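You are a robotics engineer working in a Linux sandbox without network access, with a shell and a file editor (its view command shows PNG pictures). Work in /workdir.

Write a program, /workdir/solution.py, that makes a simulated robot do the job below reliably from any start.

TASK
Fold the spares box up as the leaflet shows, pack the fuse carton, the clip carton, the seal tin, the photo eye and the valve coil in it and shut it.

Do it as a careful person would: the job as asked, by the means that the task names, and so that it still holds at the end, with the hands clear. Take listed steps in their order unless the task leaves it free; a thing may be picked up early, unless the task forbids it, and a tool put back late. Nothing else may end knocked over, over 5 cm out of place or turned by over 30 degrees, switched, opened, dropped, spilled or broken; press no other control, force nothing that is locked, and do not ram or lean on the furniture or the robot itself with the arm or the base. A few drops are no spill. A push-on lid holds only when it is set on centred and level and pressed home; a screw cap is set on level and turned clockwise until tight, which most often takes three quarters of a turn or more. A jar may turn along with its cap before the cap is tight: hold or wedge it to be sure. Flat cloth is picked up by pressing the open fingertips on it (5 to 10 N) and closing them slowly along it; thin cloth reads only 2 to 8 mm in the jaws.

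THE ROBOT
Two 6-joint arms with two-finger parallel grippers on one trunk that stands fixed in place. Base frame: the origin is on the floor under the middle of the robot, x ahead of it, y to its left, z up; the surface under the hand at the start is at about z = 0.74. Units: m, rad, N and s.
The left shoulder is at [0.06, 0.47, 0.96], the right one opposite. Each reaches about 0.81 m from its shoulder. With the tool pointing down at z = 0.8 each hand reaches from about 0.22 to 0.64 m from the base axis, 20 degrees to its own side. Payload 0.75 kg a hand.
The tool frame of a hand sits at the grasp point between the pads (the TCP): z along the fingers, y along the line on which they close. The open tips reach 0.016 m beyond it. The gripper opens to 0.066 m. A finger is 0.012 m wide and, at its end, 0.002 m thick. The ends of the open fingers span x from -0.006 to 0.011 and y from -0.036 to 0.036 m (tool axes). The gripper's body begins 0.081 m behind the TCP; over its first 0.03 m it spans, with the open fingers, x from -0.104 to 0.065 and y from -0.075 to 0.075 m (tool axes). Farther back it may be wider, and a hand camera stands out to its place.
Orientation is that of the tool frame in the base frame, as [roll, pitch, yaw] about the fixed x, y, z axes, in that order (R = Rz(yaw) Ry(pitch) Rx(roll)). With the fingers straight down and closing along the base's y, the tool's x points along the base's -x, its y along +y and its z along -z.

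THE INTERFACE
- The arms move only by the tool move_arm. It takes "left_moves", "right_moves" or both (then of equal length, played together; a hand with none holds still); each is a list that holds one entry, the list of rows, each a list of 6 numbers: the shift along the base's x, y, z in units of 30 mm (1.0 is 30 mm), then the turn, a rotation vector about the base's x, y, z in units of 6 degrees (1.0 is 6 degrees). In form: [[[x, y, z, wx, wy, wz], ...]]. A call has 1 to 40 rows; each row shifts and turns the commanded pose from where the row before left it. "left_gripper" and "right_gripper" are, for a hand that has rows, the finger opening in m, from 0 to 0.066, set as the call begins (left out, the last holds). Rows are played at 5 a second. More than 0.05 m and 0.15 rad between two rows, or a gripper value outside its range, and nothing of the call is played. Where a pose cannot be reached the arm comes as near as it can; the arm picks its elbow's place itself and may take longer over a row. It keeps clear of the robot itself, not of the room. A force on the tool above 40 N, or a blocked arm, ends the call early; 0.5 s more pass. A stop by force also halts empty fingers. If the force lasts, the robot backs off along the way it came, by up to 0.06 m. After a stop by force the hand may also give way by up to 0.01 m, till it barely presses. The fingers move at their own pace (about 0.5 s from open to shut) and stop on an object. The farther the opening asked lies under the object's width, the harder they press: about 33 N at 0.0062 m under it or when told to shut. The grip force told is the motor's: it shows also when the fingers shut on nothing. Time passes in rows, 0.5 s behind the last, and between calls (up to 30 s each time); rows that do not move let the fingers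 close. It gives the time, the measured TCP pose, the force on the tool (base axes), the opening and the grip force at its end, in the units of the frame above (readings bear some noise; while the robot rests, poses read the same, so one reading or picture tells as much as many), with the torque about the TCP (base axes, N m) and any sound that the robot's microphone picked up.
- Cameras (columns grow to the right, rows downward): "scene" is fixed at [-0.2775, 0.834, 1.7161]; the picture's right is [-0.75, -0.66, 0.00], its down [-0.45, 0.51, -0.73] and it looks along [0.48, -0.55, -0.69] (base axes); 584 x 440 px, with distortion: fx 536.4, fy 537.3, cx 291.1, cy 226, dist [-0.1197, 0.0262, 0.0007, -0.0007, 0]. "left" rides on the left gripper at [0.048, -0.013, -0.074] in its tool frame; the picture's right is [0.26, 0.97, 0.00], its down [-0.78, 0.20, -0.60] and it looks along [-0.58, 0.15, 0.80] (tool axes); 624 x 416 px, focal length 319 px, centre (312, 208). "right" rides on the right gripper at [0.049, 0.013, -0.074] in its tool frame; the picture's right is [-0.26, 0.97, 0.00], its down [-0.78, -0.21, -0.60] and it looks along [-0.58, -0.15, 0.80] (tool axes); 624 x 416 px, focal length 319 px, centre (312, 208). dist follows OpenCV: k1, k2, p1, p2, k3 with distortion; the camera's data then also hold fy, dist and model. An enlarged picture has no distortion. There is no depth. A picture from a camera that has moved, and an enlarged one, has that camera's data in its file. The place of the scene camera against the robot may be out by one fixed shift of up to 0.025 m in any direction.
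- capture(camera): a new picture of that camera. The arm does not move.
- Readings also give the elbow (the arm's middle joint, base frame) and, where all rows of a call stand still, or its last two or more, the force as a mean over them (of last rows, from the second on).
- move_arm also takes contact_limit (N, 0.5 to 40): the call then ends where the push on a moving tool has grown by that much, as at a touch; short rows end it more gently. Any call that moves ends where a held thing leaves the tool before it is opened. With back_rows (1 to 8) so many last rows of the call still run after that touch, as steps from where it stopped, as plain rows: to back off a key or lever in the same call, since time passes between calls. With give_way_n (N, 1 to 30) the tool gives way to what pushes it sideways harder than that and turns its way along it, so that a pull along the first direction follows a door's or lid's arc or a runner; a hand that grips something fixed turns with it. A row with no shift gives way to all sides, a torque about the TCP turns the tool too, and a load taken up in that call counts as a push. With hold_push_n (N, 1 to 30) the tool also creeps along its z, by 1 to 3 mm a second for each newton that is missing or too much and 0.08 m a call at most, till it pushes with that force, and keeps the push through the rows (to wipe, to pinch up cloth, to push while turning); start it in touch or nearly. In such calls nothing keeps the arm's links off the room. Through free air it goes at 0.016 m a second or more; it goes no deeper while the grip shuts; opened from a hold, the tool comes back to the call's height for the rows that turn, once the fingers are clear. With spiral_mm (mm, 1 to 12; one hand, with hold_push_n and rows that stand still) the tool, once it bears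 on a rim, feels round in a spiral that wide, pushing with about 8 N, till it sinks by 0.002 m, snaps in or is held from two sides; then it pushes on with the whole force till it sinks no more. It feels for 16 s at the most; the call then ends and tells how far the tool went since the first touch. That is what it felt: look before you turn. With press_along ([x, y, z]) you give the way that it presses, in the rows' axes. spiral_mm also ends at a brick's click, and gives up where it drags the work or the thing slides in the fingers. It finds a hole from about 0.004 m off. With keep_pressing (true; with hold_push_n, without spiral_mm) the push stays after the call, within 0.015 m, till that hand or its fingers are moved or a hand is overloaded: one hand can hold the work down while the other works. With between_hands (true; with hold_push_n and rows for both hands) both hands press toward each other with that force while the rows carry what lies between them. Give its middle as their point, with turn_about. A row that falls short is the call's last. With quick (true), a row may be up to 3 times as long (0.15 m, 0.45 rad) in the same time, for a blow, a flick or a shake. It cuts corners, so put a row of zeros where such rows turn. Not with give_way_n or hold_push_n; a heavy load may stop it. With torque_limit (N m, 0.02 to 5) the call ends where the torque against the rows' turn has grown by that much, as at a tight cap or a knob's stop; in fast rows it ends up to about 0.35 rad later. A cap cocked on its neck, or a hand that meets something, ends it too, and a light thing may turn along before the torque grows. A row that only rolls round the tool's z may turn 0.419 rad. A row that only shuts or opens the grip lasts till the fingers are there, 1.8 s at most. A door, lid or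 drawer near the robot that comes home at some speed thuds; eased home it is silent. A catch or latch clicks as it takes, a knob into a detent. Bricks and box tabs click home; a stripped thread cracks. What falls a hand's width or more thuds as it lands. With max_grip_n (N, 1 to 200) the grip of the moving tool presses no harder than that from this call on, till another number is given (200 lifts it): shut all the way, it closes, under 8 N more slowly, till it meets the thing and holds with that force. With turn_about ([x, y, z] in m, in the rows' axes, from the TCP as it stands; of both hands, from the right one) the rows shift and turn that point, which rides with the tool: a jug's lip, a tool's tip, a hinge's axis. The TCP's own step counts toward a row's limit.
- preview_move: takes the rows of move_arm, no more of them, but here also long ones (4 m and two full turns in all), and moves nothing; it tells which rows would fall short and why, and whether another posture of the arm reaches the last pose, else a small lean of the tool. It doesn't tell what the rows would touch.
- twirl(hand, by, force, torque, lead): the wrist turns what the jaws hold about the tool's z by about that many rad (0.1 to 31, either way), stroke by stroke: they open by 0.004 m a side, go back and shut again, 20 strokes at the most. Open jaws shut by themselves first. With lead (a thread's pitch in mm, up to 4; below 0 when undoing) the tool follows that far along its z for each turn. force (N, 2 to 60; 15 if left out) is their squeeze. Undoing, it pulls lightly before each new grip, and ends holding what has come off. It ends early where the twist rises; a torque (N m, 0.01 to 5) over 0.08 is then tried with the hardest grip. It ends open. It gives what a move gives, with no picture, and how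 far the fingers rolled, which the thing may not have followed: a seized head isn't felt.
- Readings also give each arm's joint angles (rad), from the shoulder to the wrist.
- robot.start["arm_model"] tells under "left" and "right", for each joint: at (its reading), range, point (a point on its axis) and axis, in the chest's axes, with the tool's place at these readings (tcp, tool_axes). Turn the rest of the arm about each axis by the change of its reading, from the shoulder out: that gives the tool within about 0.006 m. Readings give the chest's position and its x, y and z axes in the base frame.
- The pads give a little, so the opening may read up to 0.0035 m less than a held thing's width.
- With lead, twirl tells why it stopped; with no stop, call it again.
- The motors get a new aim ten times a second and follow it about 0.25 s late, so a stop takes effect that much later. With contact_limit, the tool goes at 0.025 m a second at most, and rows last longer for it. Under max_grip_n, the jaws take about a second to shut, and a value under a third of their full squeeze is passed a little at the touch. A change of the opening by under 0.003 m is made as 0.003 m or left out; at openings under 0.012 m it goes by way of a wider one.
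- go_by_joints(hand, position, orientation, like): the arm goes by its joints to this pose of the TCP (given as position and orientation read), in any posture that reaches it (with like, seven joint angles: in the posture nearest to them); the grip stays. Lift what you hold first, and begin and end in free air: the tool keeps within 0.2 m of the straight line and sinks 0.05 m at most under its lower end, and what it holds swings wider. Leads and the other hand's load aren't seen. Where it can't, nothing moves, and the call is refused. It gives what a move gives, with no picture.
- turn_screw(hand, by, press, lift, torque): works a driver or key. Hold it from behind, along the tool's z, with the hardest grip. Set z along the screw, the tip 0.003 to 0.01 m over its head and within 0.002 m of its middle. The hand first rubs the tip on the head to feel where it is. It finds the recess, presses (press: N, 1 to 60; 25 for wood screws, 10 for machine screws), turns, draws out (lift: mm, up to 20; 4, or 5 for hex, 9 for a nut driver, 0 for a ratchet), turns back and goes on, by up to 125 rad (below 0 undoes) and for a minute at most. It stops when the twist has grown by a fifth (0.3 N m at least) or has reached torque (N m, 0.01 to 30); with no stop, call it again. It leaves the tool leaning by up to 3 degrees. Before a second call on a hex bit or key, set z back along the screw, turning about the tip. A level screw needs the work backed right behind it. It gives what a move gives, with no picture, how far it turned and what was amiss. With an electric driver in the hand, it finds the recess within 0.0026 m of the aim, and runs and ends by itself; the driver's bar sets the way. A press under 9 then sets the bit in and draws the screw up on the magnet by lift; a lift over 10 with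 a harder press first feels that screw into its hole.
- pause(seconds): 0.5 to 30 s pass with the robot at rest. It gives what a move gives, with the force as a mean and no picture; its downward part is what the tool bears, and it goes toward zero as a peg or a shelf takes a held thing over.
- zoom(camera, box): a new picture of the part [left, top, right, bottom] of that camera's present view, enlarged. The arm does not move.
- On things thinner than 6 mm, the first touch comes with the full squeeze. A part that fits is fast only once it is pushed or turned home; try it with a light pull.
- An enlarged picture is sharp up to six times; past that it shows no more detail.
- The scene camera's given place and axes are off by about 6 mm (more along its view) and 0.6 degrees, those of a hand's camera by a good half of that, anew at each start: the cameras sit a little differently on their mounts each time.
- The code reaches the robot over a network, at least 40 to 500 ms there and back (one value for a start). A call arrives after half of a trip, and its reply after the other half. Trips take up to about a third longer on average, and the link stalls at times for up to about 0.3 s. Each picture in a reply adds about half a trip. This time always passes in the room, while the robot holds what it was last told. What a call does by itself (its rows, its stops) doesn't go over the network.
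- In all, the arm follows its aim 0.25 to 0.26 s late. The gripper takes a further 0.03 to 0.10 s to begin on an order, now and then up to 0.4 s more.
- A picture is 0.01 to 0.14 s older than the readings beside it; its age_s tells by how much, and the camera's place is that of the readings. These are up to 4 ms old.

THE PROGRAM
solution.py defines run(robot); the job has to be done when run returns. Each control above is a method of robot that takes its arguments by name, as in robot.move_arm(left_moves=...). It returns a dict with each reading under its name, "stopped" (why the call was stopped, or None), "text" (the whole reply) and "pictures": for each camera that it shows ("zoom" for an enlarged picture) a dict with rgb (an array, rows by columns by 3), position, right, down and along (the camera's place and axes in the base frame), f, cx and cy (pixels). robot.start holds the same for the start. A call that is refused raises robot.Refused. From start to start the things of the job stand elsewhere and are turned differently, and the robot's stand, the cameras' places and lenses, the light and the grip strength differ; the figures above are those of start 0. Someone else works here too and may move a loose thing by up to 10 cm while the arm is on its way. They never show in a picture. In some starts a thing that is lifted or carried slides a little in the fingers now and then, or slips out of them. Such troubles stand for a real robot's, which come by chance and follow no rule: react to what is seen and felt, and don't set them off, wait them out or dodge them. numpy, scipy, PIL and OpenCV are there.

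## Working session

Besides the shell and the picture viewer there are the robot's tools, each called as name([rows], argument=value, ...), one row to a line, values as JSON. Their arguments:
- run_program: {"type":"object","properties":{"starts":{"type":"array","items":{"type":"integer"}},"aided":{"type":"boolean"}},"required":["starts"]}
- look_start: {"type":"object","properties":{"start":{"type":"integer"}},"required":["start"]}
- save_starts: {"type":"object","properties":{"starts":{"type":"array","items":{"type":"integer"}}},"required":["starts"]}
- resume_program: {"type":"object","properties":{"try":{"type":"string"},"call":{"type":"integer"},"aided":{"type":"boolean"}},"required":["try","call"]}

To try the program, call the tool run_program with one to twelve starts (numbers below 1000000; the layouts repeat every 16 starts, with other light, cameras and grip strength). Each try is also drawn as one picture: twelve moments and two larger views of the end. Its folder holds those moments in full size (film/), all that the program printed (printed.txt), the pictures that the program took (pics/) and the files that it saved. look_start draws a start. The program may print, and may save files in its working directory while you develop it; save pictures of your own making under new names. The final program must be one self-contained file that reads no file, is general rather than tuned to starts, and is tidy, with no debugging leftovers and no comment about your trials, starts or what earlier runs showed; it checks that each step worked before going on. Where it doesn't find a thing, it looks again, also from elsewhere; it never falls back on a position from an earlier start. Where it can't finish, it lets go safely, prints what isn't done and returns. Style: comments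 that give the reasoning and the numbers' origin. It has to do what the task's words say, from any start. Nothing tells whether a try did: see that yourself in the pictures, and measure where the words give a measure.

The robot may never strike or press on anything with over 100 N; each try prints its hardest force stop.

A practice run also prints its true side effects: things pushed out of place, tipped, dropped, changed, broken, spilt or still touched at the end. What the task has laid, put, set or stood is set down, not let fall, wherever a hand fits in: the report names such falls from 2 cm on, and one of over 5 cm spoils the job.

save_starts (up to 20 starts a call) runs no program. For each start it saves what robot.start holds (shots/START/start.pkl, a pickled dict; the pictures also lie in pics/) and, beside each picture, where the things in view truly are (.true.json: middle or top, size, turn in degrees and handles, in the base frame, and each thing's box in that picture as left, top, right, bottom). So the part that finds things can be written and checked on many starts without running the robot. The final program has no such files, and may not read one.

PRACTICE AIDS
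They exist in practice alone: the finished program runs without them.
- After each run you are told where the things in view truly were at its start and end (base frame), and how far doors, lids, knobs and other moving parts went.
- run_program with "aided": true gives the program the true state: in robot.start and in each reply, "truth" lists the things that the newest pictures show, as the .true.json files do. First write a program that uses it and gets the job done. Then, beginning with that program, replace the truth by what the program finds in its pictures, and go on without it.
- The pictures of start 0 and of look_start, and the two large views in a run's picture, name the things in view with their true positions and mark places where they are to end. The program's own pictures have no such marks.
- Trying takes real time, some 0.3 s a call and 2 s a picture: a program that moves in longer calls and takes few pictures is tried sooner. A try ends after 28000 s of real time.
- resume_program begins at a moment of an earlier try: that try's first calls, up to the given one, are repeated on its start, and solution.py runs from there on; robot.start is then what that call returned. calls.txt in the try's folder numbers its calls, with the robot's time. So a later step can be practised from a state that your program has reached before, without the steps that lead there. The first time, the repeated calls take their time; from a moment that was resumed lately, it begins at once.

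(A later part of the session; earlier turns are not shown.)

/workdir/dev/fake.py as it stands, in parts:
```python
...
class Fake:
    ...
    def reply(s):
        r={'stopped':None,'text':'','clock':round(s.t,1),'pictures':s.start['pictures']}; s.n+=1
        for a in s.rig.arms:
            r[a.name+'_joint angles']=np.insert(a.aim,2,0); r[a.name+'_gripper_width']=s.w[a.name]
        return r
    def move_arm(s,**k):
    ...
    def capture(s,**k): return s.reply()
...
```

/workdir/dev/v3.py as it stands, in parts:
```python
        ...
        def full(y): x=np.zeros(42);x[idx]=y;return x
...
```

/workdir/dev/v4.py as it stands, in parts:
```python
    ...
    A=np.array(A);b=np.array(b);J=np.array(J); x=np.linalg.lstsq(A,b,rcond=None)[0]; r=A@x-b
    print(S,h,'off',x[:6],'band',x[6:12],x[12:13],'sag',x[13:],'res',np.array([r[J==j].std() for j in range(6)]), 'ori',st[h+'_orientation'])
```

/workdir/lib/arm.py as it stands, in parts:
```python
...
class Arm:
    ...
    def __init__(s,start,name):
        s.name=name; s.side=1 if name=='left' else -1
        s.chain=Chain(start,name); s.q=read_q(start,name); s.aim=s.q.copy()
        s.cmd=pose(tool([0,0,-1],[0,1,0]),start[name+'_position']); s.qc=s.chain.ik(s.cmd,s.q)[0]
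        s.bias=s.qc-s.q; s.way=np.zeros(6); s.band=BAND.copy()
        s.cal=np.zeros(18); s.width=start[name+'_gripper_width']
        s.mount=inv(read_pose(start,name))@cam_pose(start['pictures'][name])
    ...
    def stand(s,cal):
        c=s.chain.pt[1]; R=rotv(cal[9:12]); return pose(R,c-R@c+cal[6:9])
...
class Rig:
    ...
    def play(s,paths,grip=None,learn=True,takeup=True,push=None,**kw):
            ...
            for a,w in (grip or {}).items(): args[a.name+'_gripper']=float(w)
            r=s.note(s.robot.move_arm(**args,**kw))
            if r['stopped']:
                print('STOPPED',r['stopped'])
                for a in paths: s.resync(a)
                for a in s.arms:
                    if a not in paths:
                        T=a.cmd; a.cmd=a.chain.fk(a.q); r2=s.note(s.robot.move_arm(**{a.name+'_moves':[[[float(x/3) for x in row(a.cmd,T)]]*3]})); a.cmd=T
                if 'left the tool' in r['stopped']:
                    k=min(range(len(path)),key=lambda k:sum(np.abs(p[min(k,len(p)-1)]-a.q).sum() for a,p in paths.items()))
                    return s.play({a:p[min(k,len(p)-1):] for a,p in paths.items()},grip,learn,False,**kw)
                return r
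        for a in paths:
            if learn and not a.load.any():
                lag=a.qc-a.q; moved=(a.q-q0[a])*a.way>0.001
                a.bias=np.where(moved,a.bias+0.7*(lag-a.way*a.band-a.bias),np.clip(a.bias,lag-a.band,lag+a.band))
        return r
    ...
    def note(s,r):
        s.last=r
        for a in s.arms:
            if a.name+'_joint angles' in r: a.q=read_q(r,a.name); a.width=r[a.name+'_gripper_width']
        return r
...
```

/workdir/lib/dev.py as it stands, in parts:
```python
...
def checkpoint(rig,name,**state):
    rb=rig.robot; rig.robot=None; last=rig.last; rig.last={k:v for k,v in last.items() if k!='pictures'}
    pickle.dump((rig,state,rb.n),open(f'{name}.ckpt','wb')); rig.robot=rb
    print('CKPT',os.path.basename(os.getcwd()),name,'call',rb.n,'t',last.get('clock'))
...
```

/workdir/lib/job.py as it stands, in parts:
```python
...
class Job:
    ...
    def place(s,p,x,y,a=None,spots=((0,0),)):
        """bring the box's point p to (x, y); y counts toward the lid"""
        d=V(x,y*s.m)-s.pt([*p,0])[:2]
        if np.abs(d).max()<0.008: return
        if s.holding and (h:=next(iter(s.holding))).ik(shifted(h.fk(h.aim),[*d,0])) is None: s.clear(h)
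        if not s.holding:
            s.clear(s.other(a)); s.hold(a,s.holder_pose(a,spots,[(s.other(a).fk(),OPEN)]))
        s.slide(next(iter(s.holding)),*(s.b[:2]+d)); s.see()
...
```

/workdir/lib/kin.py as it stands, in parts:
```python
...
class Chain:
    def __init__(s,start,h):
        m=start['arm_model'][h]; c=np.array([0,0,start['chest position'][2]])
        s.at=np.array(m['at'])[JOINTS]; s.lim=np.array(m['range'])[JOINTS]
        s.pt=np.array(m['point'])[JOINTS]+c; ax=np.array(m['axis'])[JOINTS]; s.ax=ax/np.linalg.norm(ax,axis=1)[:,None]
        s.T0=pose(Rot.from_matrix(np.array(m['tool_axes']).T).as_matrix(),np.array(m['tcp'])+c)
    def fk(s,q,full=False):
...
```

View /tmp/a.png

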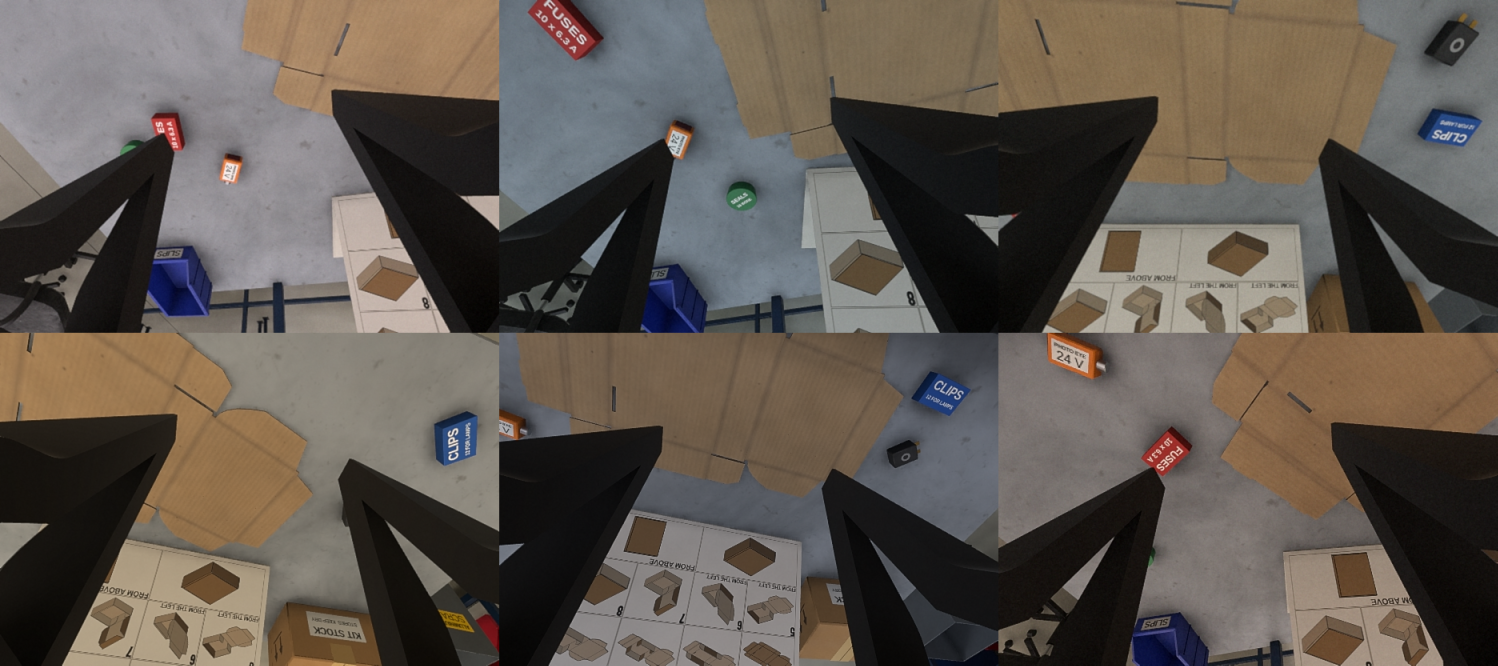

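```bash
cd /workdir; df -h . | tail -1; du -sh runs; mkdir -p src; cat > src/a_geometry.py <<'E'
"""Fold the spares box as its leaflet shows, pack the five parts and shut it.

Lengths are in millimetres and forces in newtons. Angles are in degrees, but for joint
angles, rotation vectors and yaws, which are in radians. The work frame is the robot's base
frame lifted to the table top. Poses are 4 x 4 matrices.

The plan follows from how the card and the arms behave:
- A crease keeps only about 0.6 of the angle at which it was held for some seconds. So every
  panel is folded well past square and held there, and then stands by itself.
- The box weighs next to nothing, so one hand pins it while the other folds.
- The arms are read some degrees wrong and their joints stick. The flat blank is a target of
  known size, so the hand cameras first use it to calibrate both arms.
- After every step a hand camera measures the box, and a step that fell short is done again.
"""
from collections import namedtuple
from itertools import product

import cv2
import numpy as np
from scipy.ndimage import map_coordinates
from scipy.optimize import least_squares

TABLE_HEIGHT = 740.0
X, Y, UP = np.eye(3)


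class Trouble(Exception):
    """A step could not be carried out as planned."""


# --------------------------------------------------------------------------------- geometry

def vec(*values):
    return np.array(values, float)


def sind(angle):
    return np.sin(np.radians(angle))


def cosd(angle):
    return np.cos(np.radians(angle))


def length(v):
    return np.linalg.norm(v, axis=-1)


def unit(v):
    return np.asarray(v, float) / length(v)[..., None]


def cross(a, b):
    return vec(a[1] * b[2] - a[2] * b[1], a[2] * b[0] - a[0] * b[2], a[0] * b[1] - a[1] * b[0])


def wrapped(angle):
    return (angle + np.pi) % (2 * np.pi) - np.pi


def angle_about(axis, a, b):
    """The turn about the axis that brings a in line with b."""
    return np.arctan2(axis @ cross(a, b), a @ b - (a @ axis) * (b @ axis))


def rotation(v):
    return cv2.Rodrigues(np.asarray(v, float))[0]


def rotation_vector(R):
    return cv2.Rodrigues(np.ascontiguousarray(R))[0].ravel()


def pose(R=np.eye(3), p=0):
    T = np.eye(4)
    T[:3, :3], T[:3, 3] = R, p
    return T


def turn_about(point, v):
    R = rotation(v)
    return pose(R, point - R @ point)


def inverse(T):
    return pose(T[:3, :3].T, -T[:3, :3].T @ T[:3, 3])


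def apply(T, points):
    return np.asarray(points) @ T[:3, :3].T + T[:3, 3]


def nudge(v):
    """The pose for a shift and a rotation vector; twist() is its inverse."""
    return pose(rotation(v[3:]), v[:3])


def twist(T):
    return np.r_[T[:3, 3], rotation_vector(T[:3, :3])]


def difference(A, B):
    """Shift and rotation vector that lead from A to B, in the work frame's axes."""
    return np.r_[B[:3, 3] - A[:3, 3], rotation_vector(B[:3, :3] @ A[:3, :3].T)]


def shifted(T, shift):
    return pose(T[:3, :3], T[:3, 3] + shift)


def lifted(T, height):
    return shifted(T, height * UP)


def backed(T, distance):
    return shifted(T, -distance * T[:3, 2])


def on_table(x, y, yaw):
    return pose(rotation(yaw * UP), (x, y, 0))


def ray(angle):
    """A direction in the y-z plane, turned from y toward z."""
    return vec(0, cosd(angle), sind(angle))


def jacobian(f, x, steps):
    base = f(x)
    return np.stack([(f(x + d) - base) / d.sum() for d in np.diag(steps)], axis=-1)
E
cat > src/b_hand.py <<'E'
# ------------------------------------------------------------------------------ hand's shape
# In tool axes, from the data sheet's outline and from what the hand cameras show of the hands.

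OPEN = 66.0
TIP = vec(3, 0, 16)  # middle of the fingers' end, which is 10 mm broad
BODY = [((-30, -75, -111), (30, 75, -76)),  # finger rail
        ((30, -32, -105), (65, 32, -66)),  # camera
        ((-110, -28, -140), (-30, 28, -90)),  # bracket opposite the camera
        ((-35, -38, -225), (35, 38, -100))]  # motor
BODY_POINTS = np.array([p for low, high in BODY for p in product(*np.linspace(low, high, 4).T)])
ROBOT_FRONT = 175.0  # the robot's platform ends at this x


def finger_bounds(back):
    """A finger's section so far behind its end: x from, x to, pad, outer face."""
    return (np.maximum(-28, -2 - 0.42 * back), np.minimum(28, 8 + 0.33 * back),
            0.105 * back, np.minimum(26, 1.5 + 0.51 * back))


def hand_points(T, width):
    back = np.linspace(0, 91, 8)
    x0, x1, pad, outer = finger_bounds(back)
    fingers = [np.c_[x, side * (width / 2 + y), TIP[2] - back]
               for x in (x0, x1) for y in (pad, outer) for side in (1, -1)]
    return apply(T, np.vstack([BODY_POINTS, *fingers]))


def clearance(T, width, points):
    """How far the points stay from a hand at T (below zero: inside it)."""
    p = apply(inverse(T), points)
    x, y, back = p[:, 0], abs(p[:, 1]) - width / 2, TIP[2] - p[:, 2]
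    x0, x1, pad, outer = finger_bounds(np.maximum(back, 0))
    gaps = [0.9 * np.max([x0 - x, x - x1, pad - y, y - outer, -back, back - 94], axis=0)]
    gaps += [np.maximum(low - p, p - high).max(axis=1) for low, high in BODY]
    return np.min(gaps, initial=99)


def tool_axes(z, camera):
    """Tool axes with the fingers along z and the camera on the given side."""
    z = unit(z)
    x = unit(camera - (camera @ z) * z)
    return np.stack([x, cross(z, x), z], axis=1)


def low_corner(R):
    """The part of the fingers' end that meets a level surface first."""
    return TIP + 5 * np.clip(-8 * R[2, 0], -1, 1) * X


def tip_at(point, R):
    return pose(R, point - R @ low_corner(R))
E
cat > src/c_arm.py <<'E'
# -------------------------------------------------------------------------------------- arms

JOINTS = [0, 1, 3, 4, 5, 6]  # the third of the seven readings belongs to no joint
# Each joint rests this far (rad) short of its command, held by friction, and gives way to a
# load like a spring (N mm / rad). Both as measured on these arms, from shoulder to wrist.
SLACK = vec(0.0028, 0.0125, 0.0075, 0.004, 0.0055, 0.003)
STIFFNESS = 1000 * vec(62, 285, 240, 90, 125, 10)
REACH = 585.0  # shoulder to wrist; at 606 mm the elbow is straight and steers no more


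class Arm:
    """One arm: its kinematics, its calibration and the state of its commands."""

    def __init__(self, start, name):
        self.name = name
        self.side = 1 if name == 'left' else -1
        model = start['arm_model'][name]
        chest = (1000 * start['chest position'][2] - TABLE_HEIGHT) * UP
        self.home = np.array(model['at'])[JOINTS]
        self.limits = np.array(model['range'])[JOINTS]
        self.points = 1000 * np.array(model['point'])[JOINTS] + chest
        self.axes = unit(np.array(model['axis'])[JOINTS])
        x, _, z = np.array(model['tool_axes'])
        self.home_tool = pose(tool_axes(z, x), 1000 * np.array(model['tcp']) + chest)
        self.shoulder = self.points[1]
        self.read(start)

        tcp = 1000 * np.array(start[name + '_position']) - TABLE_HEIGHT * UP
        roll, pitch, yaw = start[name + '_orientation']
        axes = rotation(yaw * UP) @ rotation(pitch * Y) @ rotation(roll * X)
        lens = start['pictures'][name]
        camera = pose(tool_axes(lens['along'], np.array(lens['right'])),
                      1000 * np.array(lens['position']) - TABLE_HEIGHT * UP)
        self.mount = inverse(pose(axes, tcp)) @ camera
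        self.calibrate(np.zeros(18))

        # The robot starts with the order to point straight down.
        self.command = pose(tool_axes(-UP, -X), tcp)
        self.sent = self.solve(self.command)
        if self.sent is None or abs(self.sent - self.q).max() > 0.1:
            self.command, self.sent = self.chain(self.q)[-1], self.q
        self.aim = self.q  # the readings that the last move was to end at
        self.bias = self.sent - self.q  # sag, learnt as the arm moves
        self.way = np.zeros(6)  # the way each joint went last
        self.load = np.zeros(6)  # the part of the command that makes a push
        self.touch = TIP  # where on the tool that push acts

    def read(self, reply):
        self.q = np.array(reply[self.name + '_joint angles'])[JOINTS]
        self.width = 1000 * reply[self.name + '_gripper_width']
        self.force = np.array(reply[self.name + '_force'])

    def calibrate(self, errors):
        """Errors: six joint offsets, then the twists of the arm's stand and of its camera."""
        self.errors = errors
        self.stand = shifted(turn_about(self.shoulder, errors[9:12]), errors[6:9])
        self.eye = self.mount @ nudge(errors[12:])

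    def chain(self, q):
        """What the joints do to each link, and last the tool's pose as the robot reckons it."""
        links = [np.eye(4)]
        for point, axis, turn in zip(self.points, self.axes, q - self.home):
            links.append(links[-1] @ turn_about(point, axis * turn))
        return links[:6] + [links[6] @ self.home_tool]

    def tool(self, q=None):
        return self.stand @ self.chain((self.q if q is None else q) + self.errors[:6])[-1]

    def aimed(self):
        return self.tool(self.aim)

    def camera(self, q=None):
        return self.tool(q) @ self.eye

    def levers(self, q, point):
        """How a point of the tool moves with each joint."""
        *links, tool = self.chain(q)
        point = apply(tool, point)
        return np.array([cross(link[:3, :3] @ axis, point - apply(link, on_axis))
                         for link, axis, on_axis in zip(links, self.axes, self.points)])

    def span(self, T):
        """Distance from shoulder to wrist; the wrist lies 200 mm behind the TCP."""
        return length(backed(T, 200)[:3, 3] - self.stand[:3, 3] - self.stand[:3, :3] @ self.shoulder)

    def solve(self, T):
        """Joint readings for the pose, with the elbow up and the wrist bent down; or None."""
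        move = inverse(self.stand) @ T @ inverse(self.home_tool)
        a, (_, shoulder, elbow, _, wrist, _) = self.axes, self.points
        goal = apply(move, wrist) - shoulder
        upper, fore = elbow - shoulder, wrist - elbow
        cosine = (goal @ goal - upper @ upper - fore @ fore) / (2 * length(upper) * length(fore))
        if abs(cosine) > 0.999:
            return None
        q = np.zeros(6)
        q[0] = angle_about(a[0], upper + fore, goal)
        bent = angle_about(a[2], upper, fore)
        q[2] = np.sign(bent) * np.arccos(cosine) - bent
        R = rotation(a[0] * q[0])
        q[1] = angle_about(a[1], upper + rotation(a[2] * q[2]) @ fore, R.T @ goal)
        # The last three axes meet in the wrist and make up the rest of the turn.
        rest = (R @ rotation(a[1] * q[1]) @ rotation(a[2] * q[2])).T @ move[:3, :3]
        bent = angle_about(a[4], a[3], a[5])
        q[4] = np.sign(bent) * np.arccos(np.clip(a[3] @ rest @ a[5], -1, 1)) - bent
        R = rotation(a[4] * q[4])
        q[3] = angle_about(a[3], R @ a[5], rest @ a[5])
        q[5] = angle_about(a[5], a[4], (rotation(a[3] * q[3]) @ R).T @ rest @ a[4])
        q = wrapped(q + self.home - self.errors[:6])
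        return q if (q > self.limits[:, 0]).all() and (q < self.limits[:, 1]).all() else None

    def ease(self, T):
        """The smallest margin of a pose, in millimetres or degrees; it should be above zero.

        A wrist that is nearly straight or far rolled may flip over between two rows.
        """
        q = self.solve(T)
        if q is None:
            return -99
        roll, bend, spin = np.degrees(abs(q[3:]))
        return min(REACH - self.span(T), bend - 14, (85 - roll) / 2, (165 - spin) / 2)

    def follow(self, poses):
        path = [self.solve(T) for T in poses]
        if any(q is None for q in path):
            raise Trouble(f'the {self.name} arm cannot reach that far')
        if len(path) > 1 and abs(np.diff(path, axis=0)).max() > np.pi:
            raise Trouble(f'the {self.name} wrist cannot turn that far')
        return path

    def line(self, T, pace=15, start=None):
        """A straight path to T, with at most pace mm and 0.1 rad to a row."""
        A = self.aimed() if start is None else start
        d = difference(A, T)
        rows = int(max(length(d[:3]) / pace, length(d[3:]) / 0.1)) + 1
        return self.follow([pose(rotation(t * d[3:]) @ A[:3, :3], A[:3, 3] + t * d[:3])
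                            for t in np.arange(1, rows + 1) / rows])

    def carry(self, q, point):
        """The first three joints alone bring the TCP to the point, so the wrist cannot flip."""
        q = q.copy()
        for _ in range(6):
            J = self.levers(q, np.zeros(3))[:3]
            q[:3] += np.linalg.solve(J @ J.T + 100 * np.eye(3), J @ (point - self.tool(q)[:3, 3]))
        return q

    def commands(self, path, forces, take_up):
        """Tool poses to order so that the joints really pass the path and push as asked.

        Every joint that is to move is ordered past its goal by its slack. With take_up an
        extra first row only takes up that slack, so that all joints set off together.
        """
        free = self.sent - self.load
        at = self.aim if self.load.any() else self.q
        orders = []
        for k, q in enumerate(path):
            moves = abs(q - at) > 0.0011  # one step of the readings
            self.way = np.where(moves, np.sign(q - at), self.way)
            lead = self.bias + self.way * SLACK
            if take_up and k == 0:
                orders.append(np.where(moves, at + lead, free) + self.load)
            at, free = np.where(moves, q, at), np.where(moves, q + lead, free)
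            self.load = self.levers(q, self.touch) @ forces[min(k, len(forces) - 1)] / STIFFNESS
            orders.append(free + self.load)
        self.sent, self.aim = orders[-1], path[-1]
        return [self.chain(q)[-1] for q in orders]

    def learn_sag(self, before):
        """A joint that has moved sits at the edge of its slack; any other lies within it."""
        lag = self.sent - self.q
        moved = (self.q - before) * self.way > 0.001
        self.bias = np.where(moved, self.bias + 0.7 * (lag - self.way * SLACK - self.bias),
                             np.clip(self.bias, lag - SLACK, lag + SLACK))

    def forget_command(self):
        self.aim = self.sent = self.q
        self.way, self.load = np.zeros(6), np.zeros(6)


class Rig:
    """Both arms, and every call to the robot."""

    def __init__(self, robot):
        self.robot = robot
        self.left, self.right = self.arms = [Arm(robot.start, n) for n in ('left', 'right')]
        self.clicks = 0

    def note(self, reply):
        for arm in self.arms:
            arm.read(reply)
        self.clicks += str(reply.get('heard', '')).count('click')
        return reply

    def send(self, poses, grip, options):
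        """Order the poses, cut into rows under the limits of 50 mm and 0.15 rad.

        Returns why the robot stopped, or None.
        """
        rows = {arm: [] for arm in poses}
        for goals in zip(*poses.values()):
            steps = [difference(arm.command, T) for arm, T in zip(poses, goals)]
            parts = int(max(max(length(d[:3]) / 48, length(d[3:]) / 0.145) for d in steps)) + 1
            for arm, T, d in zip(poses, goals, steps):
                rows[arm] += [(np.r_[d[:3] / 30, np.degrees(d[3:]) / 6] / parts).tolist()] * parts
                arm.command = T
        widths = {arm.name + '_gripper': float(np.clip(w / 1000, 0, 0.066)) for arm, w in grip.items()}
        for k in range(0, max(map(len, rows.values())), 40):
            moves = {arm.name + '_moves': [rows[arm][k:k + 40]] for arm in rows}
            stopped = self.note(self.robot.move_arm(**moves, **widths, **options))['stopped']
            if stopped:
                # After a stop the robot takes the measured poses of both arms as their orders.
                for arm in self.arms:
                    arm.command = arm.chain(arm.q)[-1]
                return stopped
        return None

    def play(self, paths, grip=None, push=None, take_up=True, learn=True, **options):
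        """Move arms along joint paths, one entry to a row.

        grip: openings to set. push: a force for the hand to exert, or one for each row.
        A stop by force is Trouble, unless the hands were told to push.
        """
        rows = max(map(len, paths.values()))
        paths = {arm: list(path) + [path[-1]] * (rows - len(path)) for arm, path in paths.items()}
        before = {arm: arm.q for arm in paths}
        idle = {arm: [arm.command] * 2 for arm in self.arms if arm not in paths}
        orders = {arm: arm.commands(path, np.atleast_2d((push or {}).get(arm, np.zeros(3))), take_up)
                  for arm, path in paths.items()}
        stopped = self.send(orders, grip or {}, options)
        if not stopped:
            for arm in paths:
                if learn and not arm.load.any():
                    arm.learn_sag(before[arm])
            return
        for arm in paths:
            arm.forget_command()
        if idle and self.send(idle, {}, {}):  # a hand that pins the box has to press again
            for arm in idle:
                arm.forget_command()
        if 'left the tool' in stopped:  # card that slides out of the fingers is no obstacle
            k = np.argmin(sum(abs(np.array(path) - arm.q).sum(axis=1) for arm, path in paths.items()))
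            self.play({arm: path[k:] for arm, path in paths.items()}, grip, None, False, learn, **options)
        elif not push:
            raise Trouble('a hand met something')

    def go(self, arm, T, pace=15, width=None, within=None, **options):
        self.play({arm: arm.line(T, pace)}, None if width is None else {arm: width}, **options)
        if within:
            self.settle(arm, within)

    def settle(self, arm, within, tries=3):
        for _ in range(tries):
            if length(difference(arm.tool(), arm.aimed())[:3]) > within:
                self.play({arm: [arm.aim]}, take_up=False)

    def squeeze(self, arm, width, force, **options):
        self.play({arm: [arm.aim]}, {arm: width}, take_up=False, max_grip_n=force, **options)

    def swing(self, goals, grip=None):
        """Straight in the joints, through free air."""
        rows = int(max(abs(q - arm.aim).max() for arm, q in goals.items()) / 0.12) + 2
        t = np.arange(1, rows + 1)[:, None] / rows
        t = (t + t * t * (3 - 2 * t)) / 2  # gentle at both ends
        self.play({arm: arm.aim + t * (q - arm.aim) for arm, q in goals.items()}, grip, take_up=False)

    def pause(self, seconds):
        self.note(self.robot.pause(seconds=seconds))

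    def photograph(self, arm):
        self.pause(0.5)  # the arm follows late, and a picture is older than its readings
        return self.robot.capture(camera=arm.name)['pictures'][arm.name]
E
cat > src/d_box.py <<'E'
# ----------------------------------------------------------------------------------- the box
# Measured on pictures of the flat blank. The box's frame has its origin under the middle of
# the base, y toward the lid and x away from the robot. Hinges lie in the middle of the card.

CARD = 3.0
SIDE_X, END_Y, EAR_Y = 96.4, 81.6, 78.2  # hinges of the sides, the end walls and the ears
TOP_Y, INNER_Y, EDGE_Y = 134.7, 141.5, 192.8  # the front wall's two further hinges, its edge
LID_Y, FLAP_Y, WING_X = 134.5, 287.6, 92.0
SIDE_HEIGHT, WING_DEPTH, FLAP_DEPTH = 53.6, 45.0, 44.4
NEAR, FAR = -1, 1
FRONT, BACK = -1, 1

Panel = namedtuple('Panel', 'parent hinge axis outline')


def side(u):
    return 'near side' if u == NEAR else 'far side'


def ear(u, v):
    return side(u).replace('side', 'front ear' if v == FRONT else 'back ear')


def wing(u):
    return side(u).replace('side', 'wing')


def blank_panels():
    def whole(*half):
        return [*half, *[(-x, y) for x, y in half[::-1]]]

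    panels = {
        'base': (None, (0, 0), X, whole((SIDE_X, -END_Y), (SIDE_X, END_Y))),
        'front wall': ('base', (0, -END_Y), -X, whole((98, -TOP_Y), (98, -END_Y))),
        'wall top': ('front wall', (0, -TOP_Y), -X, whole((94.2, -INNER_Y), (94.2, -TOP_Y))),
        'inner wall': ('wall top', (0, -INNER_Y), -X, whole((91.3, -EDGE_Y), (94.2, -INNER_Y))),
        'back wall': ('base', (0, END_Y), X, whole((96.6, END_Y), (96.6, LID_Y))),
        'lid': ('back wall', (0, LID_Y), X, whole((WING_X, LID_Y), (WING_X, FLAP_Y))),
        'flap': ('lid', (0, FLAP_Y), X, whole((87, FLAP_Y), (75.6, FLAP_Y + FLAP_DEPTH))),
    }
    for u in (NEAR, FAR):
        panels[side(u)] = ('base', (u * SIDE_X, 0), -u * Y, vec(u, 1) * [
            (SIDE_X, -EAR_Y), (150, -EAR_Y), (150, EAR_Y), (SIDE_X, EAR_Y)])
        for v in (FRONT, BACK):
            panels[ear(u, v)] = (side(u), (0, v * EAR_Y), v * X, vec(u, v) * [
                (99.5, EAR_Y), (148, EAR_Y), (148, 118), (138, 138.2), (99.5, 138.2)])
        panels[wing(u)] = ('lid', (u * WING_X, 0), -u * Y, vec(u, 1) * [
            (WING_X, 139), (110, 147), (125, 165), (137, 189.7), (137, 263), (WING_X, 279.5)])
        panels[side(u).replace('side', 'tab')] = ('inner wall', (0, 0), X, vec(u, -1) * [
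            (36, EDGE_Y), (37.5, 195.8), (69.5, 195.8), (71, EDGE_Y)])
    return {name: Panel(parent, vec(*hinge, CARD / 2), axis, np.array(outline, float))
            for name, (parent, hinge, axis, outline) in panels.items()}


PANELS = blank_panels()
HINGES = [name for name in PANELS if name != 'base' and 'tab' not in name]


def rims(outline):
    """Start, end and outward normal of each edge of a convex outline."""
    for a, b in zip(outline, np.roll(outline, -1, axis=0)):
        normal = unit(vec(b[1] - a[1], a[0] - b[0]))
        yield a, b, normal * np.sign(normal @ (a - outline.mean(axis=0)))


def panel_points(outline):
    """Points all over a panel, for keeping the hands clear of it."""
    grid = np.array(list(product(*map(np.arange, outline.min(axis=0), outline.max(axis=0), (9, 9)))))
    for a, _, normal in rims(outline):
        grid = grid[(grid - a) @ normal <= 0]
    points = np.vstack([grid] + [np.linspace(a, b, int(length(b - a) / 5) + 2) for a, b, _ in rims(outline)])
    return np.c_[points, np.full(len(points), CARD / 2)]


POINTS = {name: panel_points(panel.outline) for name, panel in PANELS.items()}


class Box:
    """Where the box lies (x, y, yaw) and how far its creases are folded."""

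    def __init__(self, place, angles=None):
        self.place = np.array(place, float)
        self.angles = dict.fromkeys(HINGES, 0.0) | (angles or {})
        # 1 with the lid to the robot's left. The blank is symmetric, so the other case is
        # the same job in a mirror.
        self.hand = 1 if np.cos(self.place[2]) > 0 else -1

    def changed(self, angles=None, place=None):
        box = Box(self.place if place is None else place, self.angles | (angles or {}))
        box.hand = self.hand
        return box

    def frame(self):
        return on_table(*self.place) @ np.diag([self.hand, 1, 1, 1])

    def point(self, p):
        return apply(self.frame(), p)

    def along(self, v):
        return self.frame()[:3, :3] @ v

    def frames(self):
        frames = {'base': self.frame()}
        for name, panel in list(PANELS.items())[1:]:
            fold = np.radians(self.angles.get(name, 0)) * panel.axis
            frames[name] = frames[panel.parent] @ turn_about(panel.hinge, fold)
        return frames

    def cloud(self):
        return np.vstack([apply(T, POINTS[name]) for name, T in self.frames().items()])


def on_lid(back, lid, r, depth=0):
    """The point r from the lid's hinge and depth to its inside, with these two creases folded."""
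    return (vec(0, END_Y, CARD / 2) + (LID_Y - END_Y) * ray(back)
            + r * ray(back + lid) + depth * ray(back + lid + 90))


def on_inner_wall(front, roll, r, share):
    """A point on the inner wall's outside; the wall top takes that share of the whole roll."""
    point = (vec(0, END_Y, CARD / 2) + (TOP_Y - END_Y) * ray(front)
             + (INNER_Y - TOP_Y) * ray(front + min(90, share * roll))
             + r * ray(front + roll) - CARD / 2 * ray(front + roll + 90))
    return point * (1, -1, 1)
E
cat > build.py <<'E'
"""python build.py        -> solution.py (final, self-contained)
   python build.py dev    -> kit.py only (imported by the practice harness)"""
import glob,sys
text='\n\n'.join(open(f).read().rstrip('\n')+'\n' for f in sorted(glob.glob('/workdir/src/*.py')))
open('/workdir/kit.py','w').write(text)
if len(sys.argv)==1: open('/workdir/solution.py','w').write(text)
E
python build.py dev; python - <<'E'
import pickle,time
from kit import *
for n in (2,7):
  st=pickle.load(open(f'shots/{n}/start.pkl','rb'))
  for h in ('left','right'):
    a=Arm(st,h); print(a.q,a.bias.round(4),(a.tool()[:3,3]+[0,0,740]-1000*np.array(st[h+'_position'])).round(2),a.mount[:3,3].round(1))
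    rng=np.random.default_rng(0); a.calibrate(rng.normal(size=18)*np.r_[[.02]*6,[5]*3,[.01]*3,[3]*3,[.01]*3]); e=[]; t=time.time()
    for k in range(300):
        q=np.array([rng.uniform(-.5,1.4),rng.uniform(-.5,.8),rng.uniform(.7,2.2),rng.uniform(-1.4,1.4),rng.uniform(.3,2),rng.uniform(-3,3)]); T=a.tool(q); q2=a.solve(T)
        e.append(np.r_[abs(difference(T,a.tool(q2))),abs(q-q2).max()] if q2 is not None else np.full(7,np.nan))
    print(np.nanmax(e,0).round(4),np.isnan(e).any(1).sum(),time.time()-t)
print(len(Box((0,0,0)).cloud()))
E
```

```text
/dev/vda        252G  1.9G   80G   3% /
470M	runs
[1.058 0.295 1.127 0.    1.737 1.052] [-0.0011 -0.0132  0.0204  0.0006 -0.0242  0.0041] [-0.4  -0.08  0.28] [ 49.2 -12.4 -74.1]
[0.1197 0.144  0.1175 0.     0.     0.     0.0019] 1 0.14994406700134277
[0.895 0.222 1.306 0.    1.632 0.89 ] [-0.0009 -0.0114  0.0136  0.0007 -0.0201  0.0032] [-0.46 -0.16 -0.74] [ 48.3  12.2 -73.6]
[0.053  0.0607 0.0584 0.     0.     0.     0.0012] 1 0.1460590362548828
[0.948 0.478 1.114 0.    1.567 0.942] [-0.0007 -0.0143  0.0228  0.0008 -0.0254  0.0045] [-0.09 -0.23 -0.14] [ 48.9 -12.5 -73.7]
[0.107  0.1119 0.1098 0.     0.     0.     0.001 ] 1 0.14358282089233398
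[0.885 0.171 1.34  0.002 1.646 0.881] [-0.0001 -0.0104  0.0138 -0.0013 -0.0183  0.0031] [-0.28  0.15 -0.07] [ 48.7  12.4 -73.6]
[0.0717 0.068  0.0485 0.     0.     0.     0.0025] 1 0.14640164375305176
3138
```

```bash
cd /workdir; ls; wc -l src/*.py lib/*.py dev/*.py
```

```text
build.py
dev
kit.py
lib
pics
runs
shots
solution.py
src
start0
  130 src/a_geometry.py
   51 src/b_hand.py
  270 src/c_arm.py
  124 src/d_box.py
  129 lib/arm.py
   51 lib/boxm.py
   60 lib/calib.py
   34 lib/coll.py
   64 lib/dev.py
   47 lib/fit0.py
  222 lib/job.py
   42 lib/kin.py
   27 dev/fake.py
   26 dev/geom.py
   19 dev/rect.py
   11 dev/show.py
    9 dev/v1.py
   12 dev/v2.py
   35 dev/v3.py
   21 dev/v4.py
   18 dev/v5.py
   14 dev/v6.py
   11 dev/v7.py
    5 dev/v8.py
 1432 total
```

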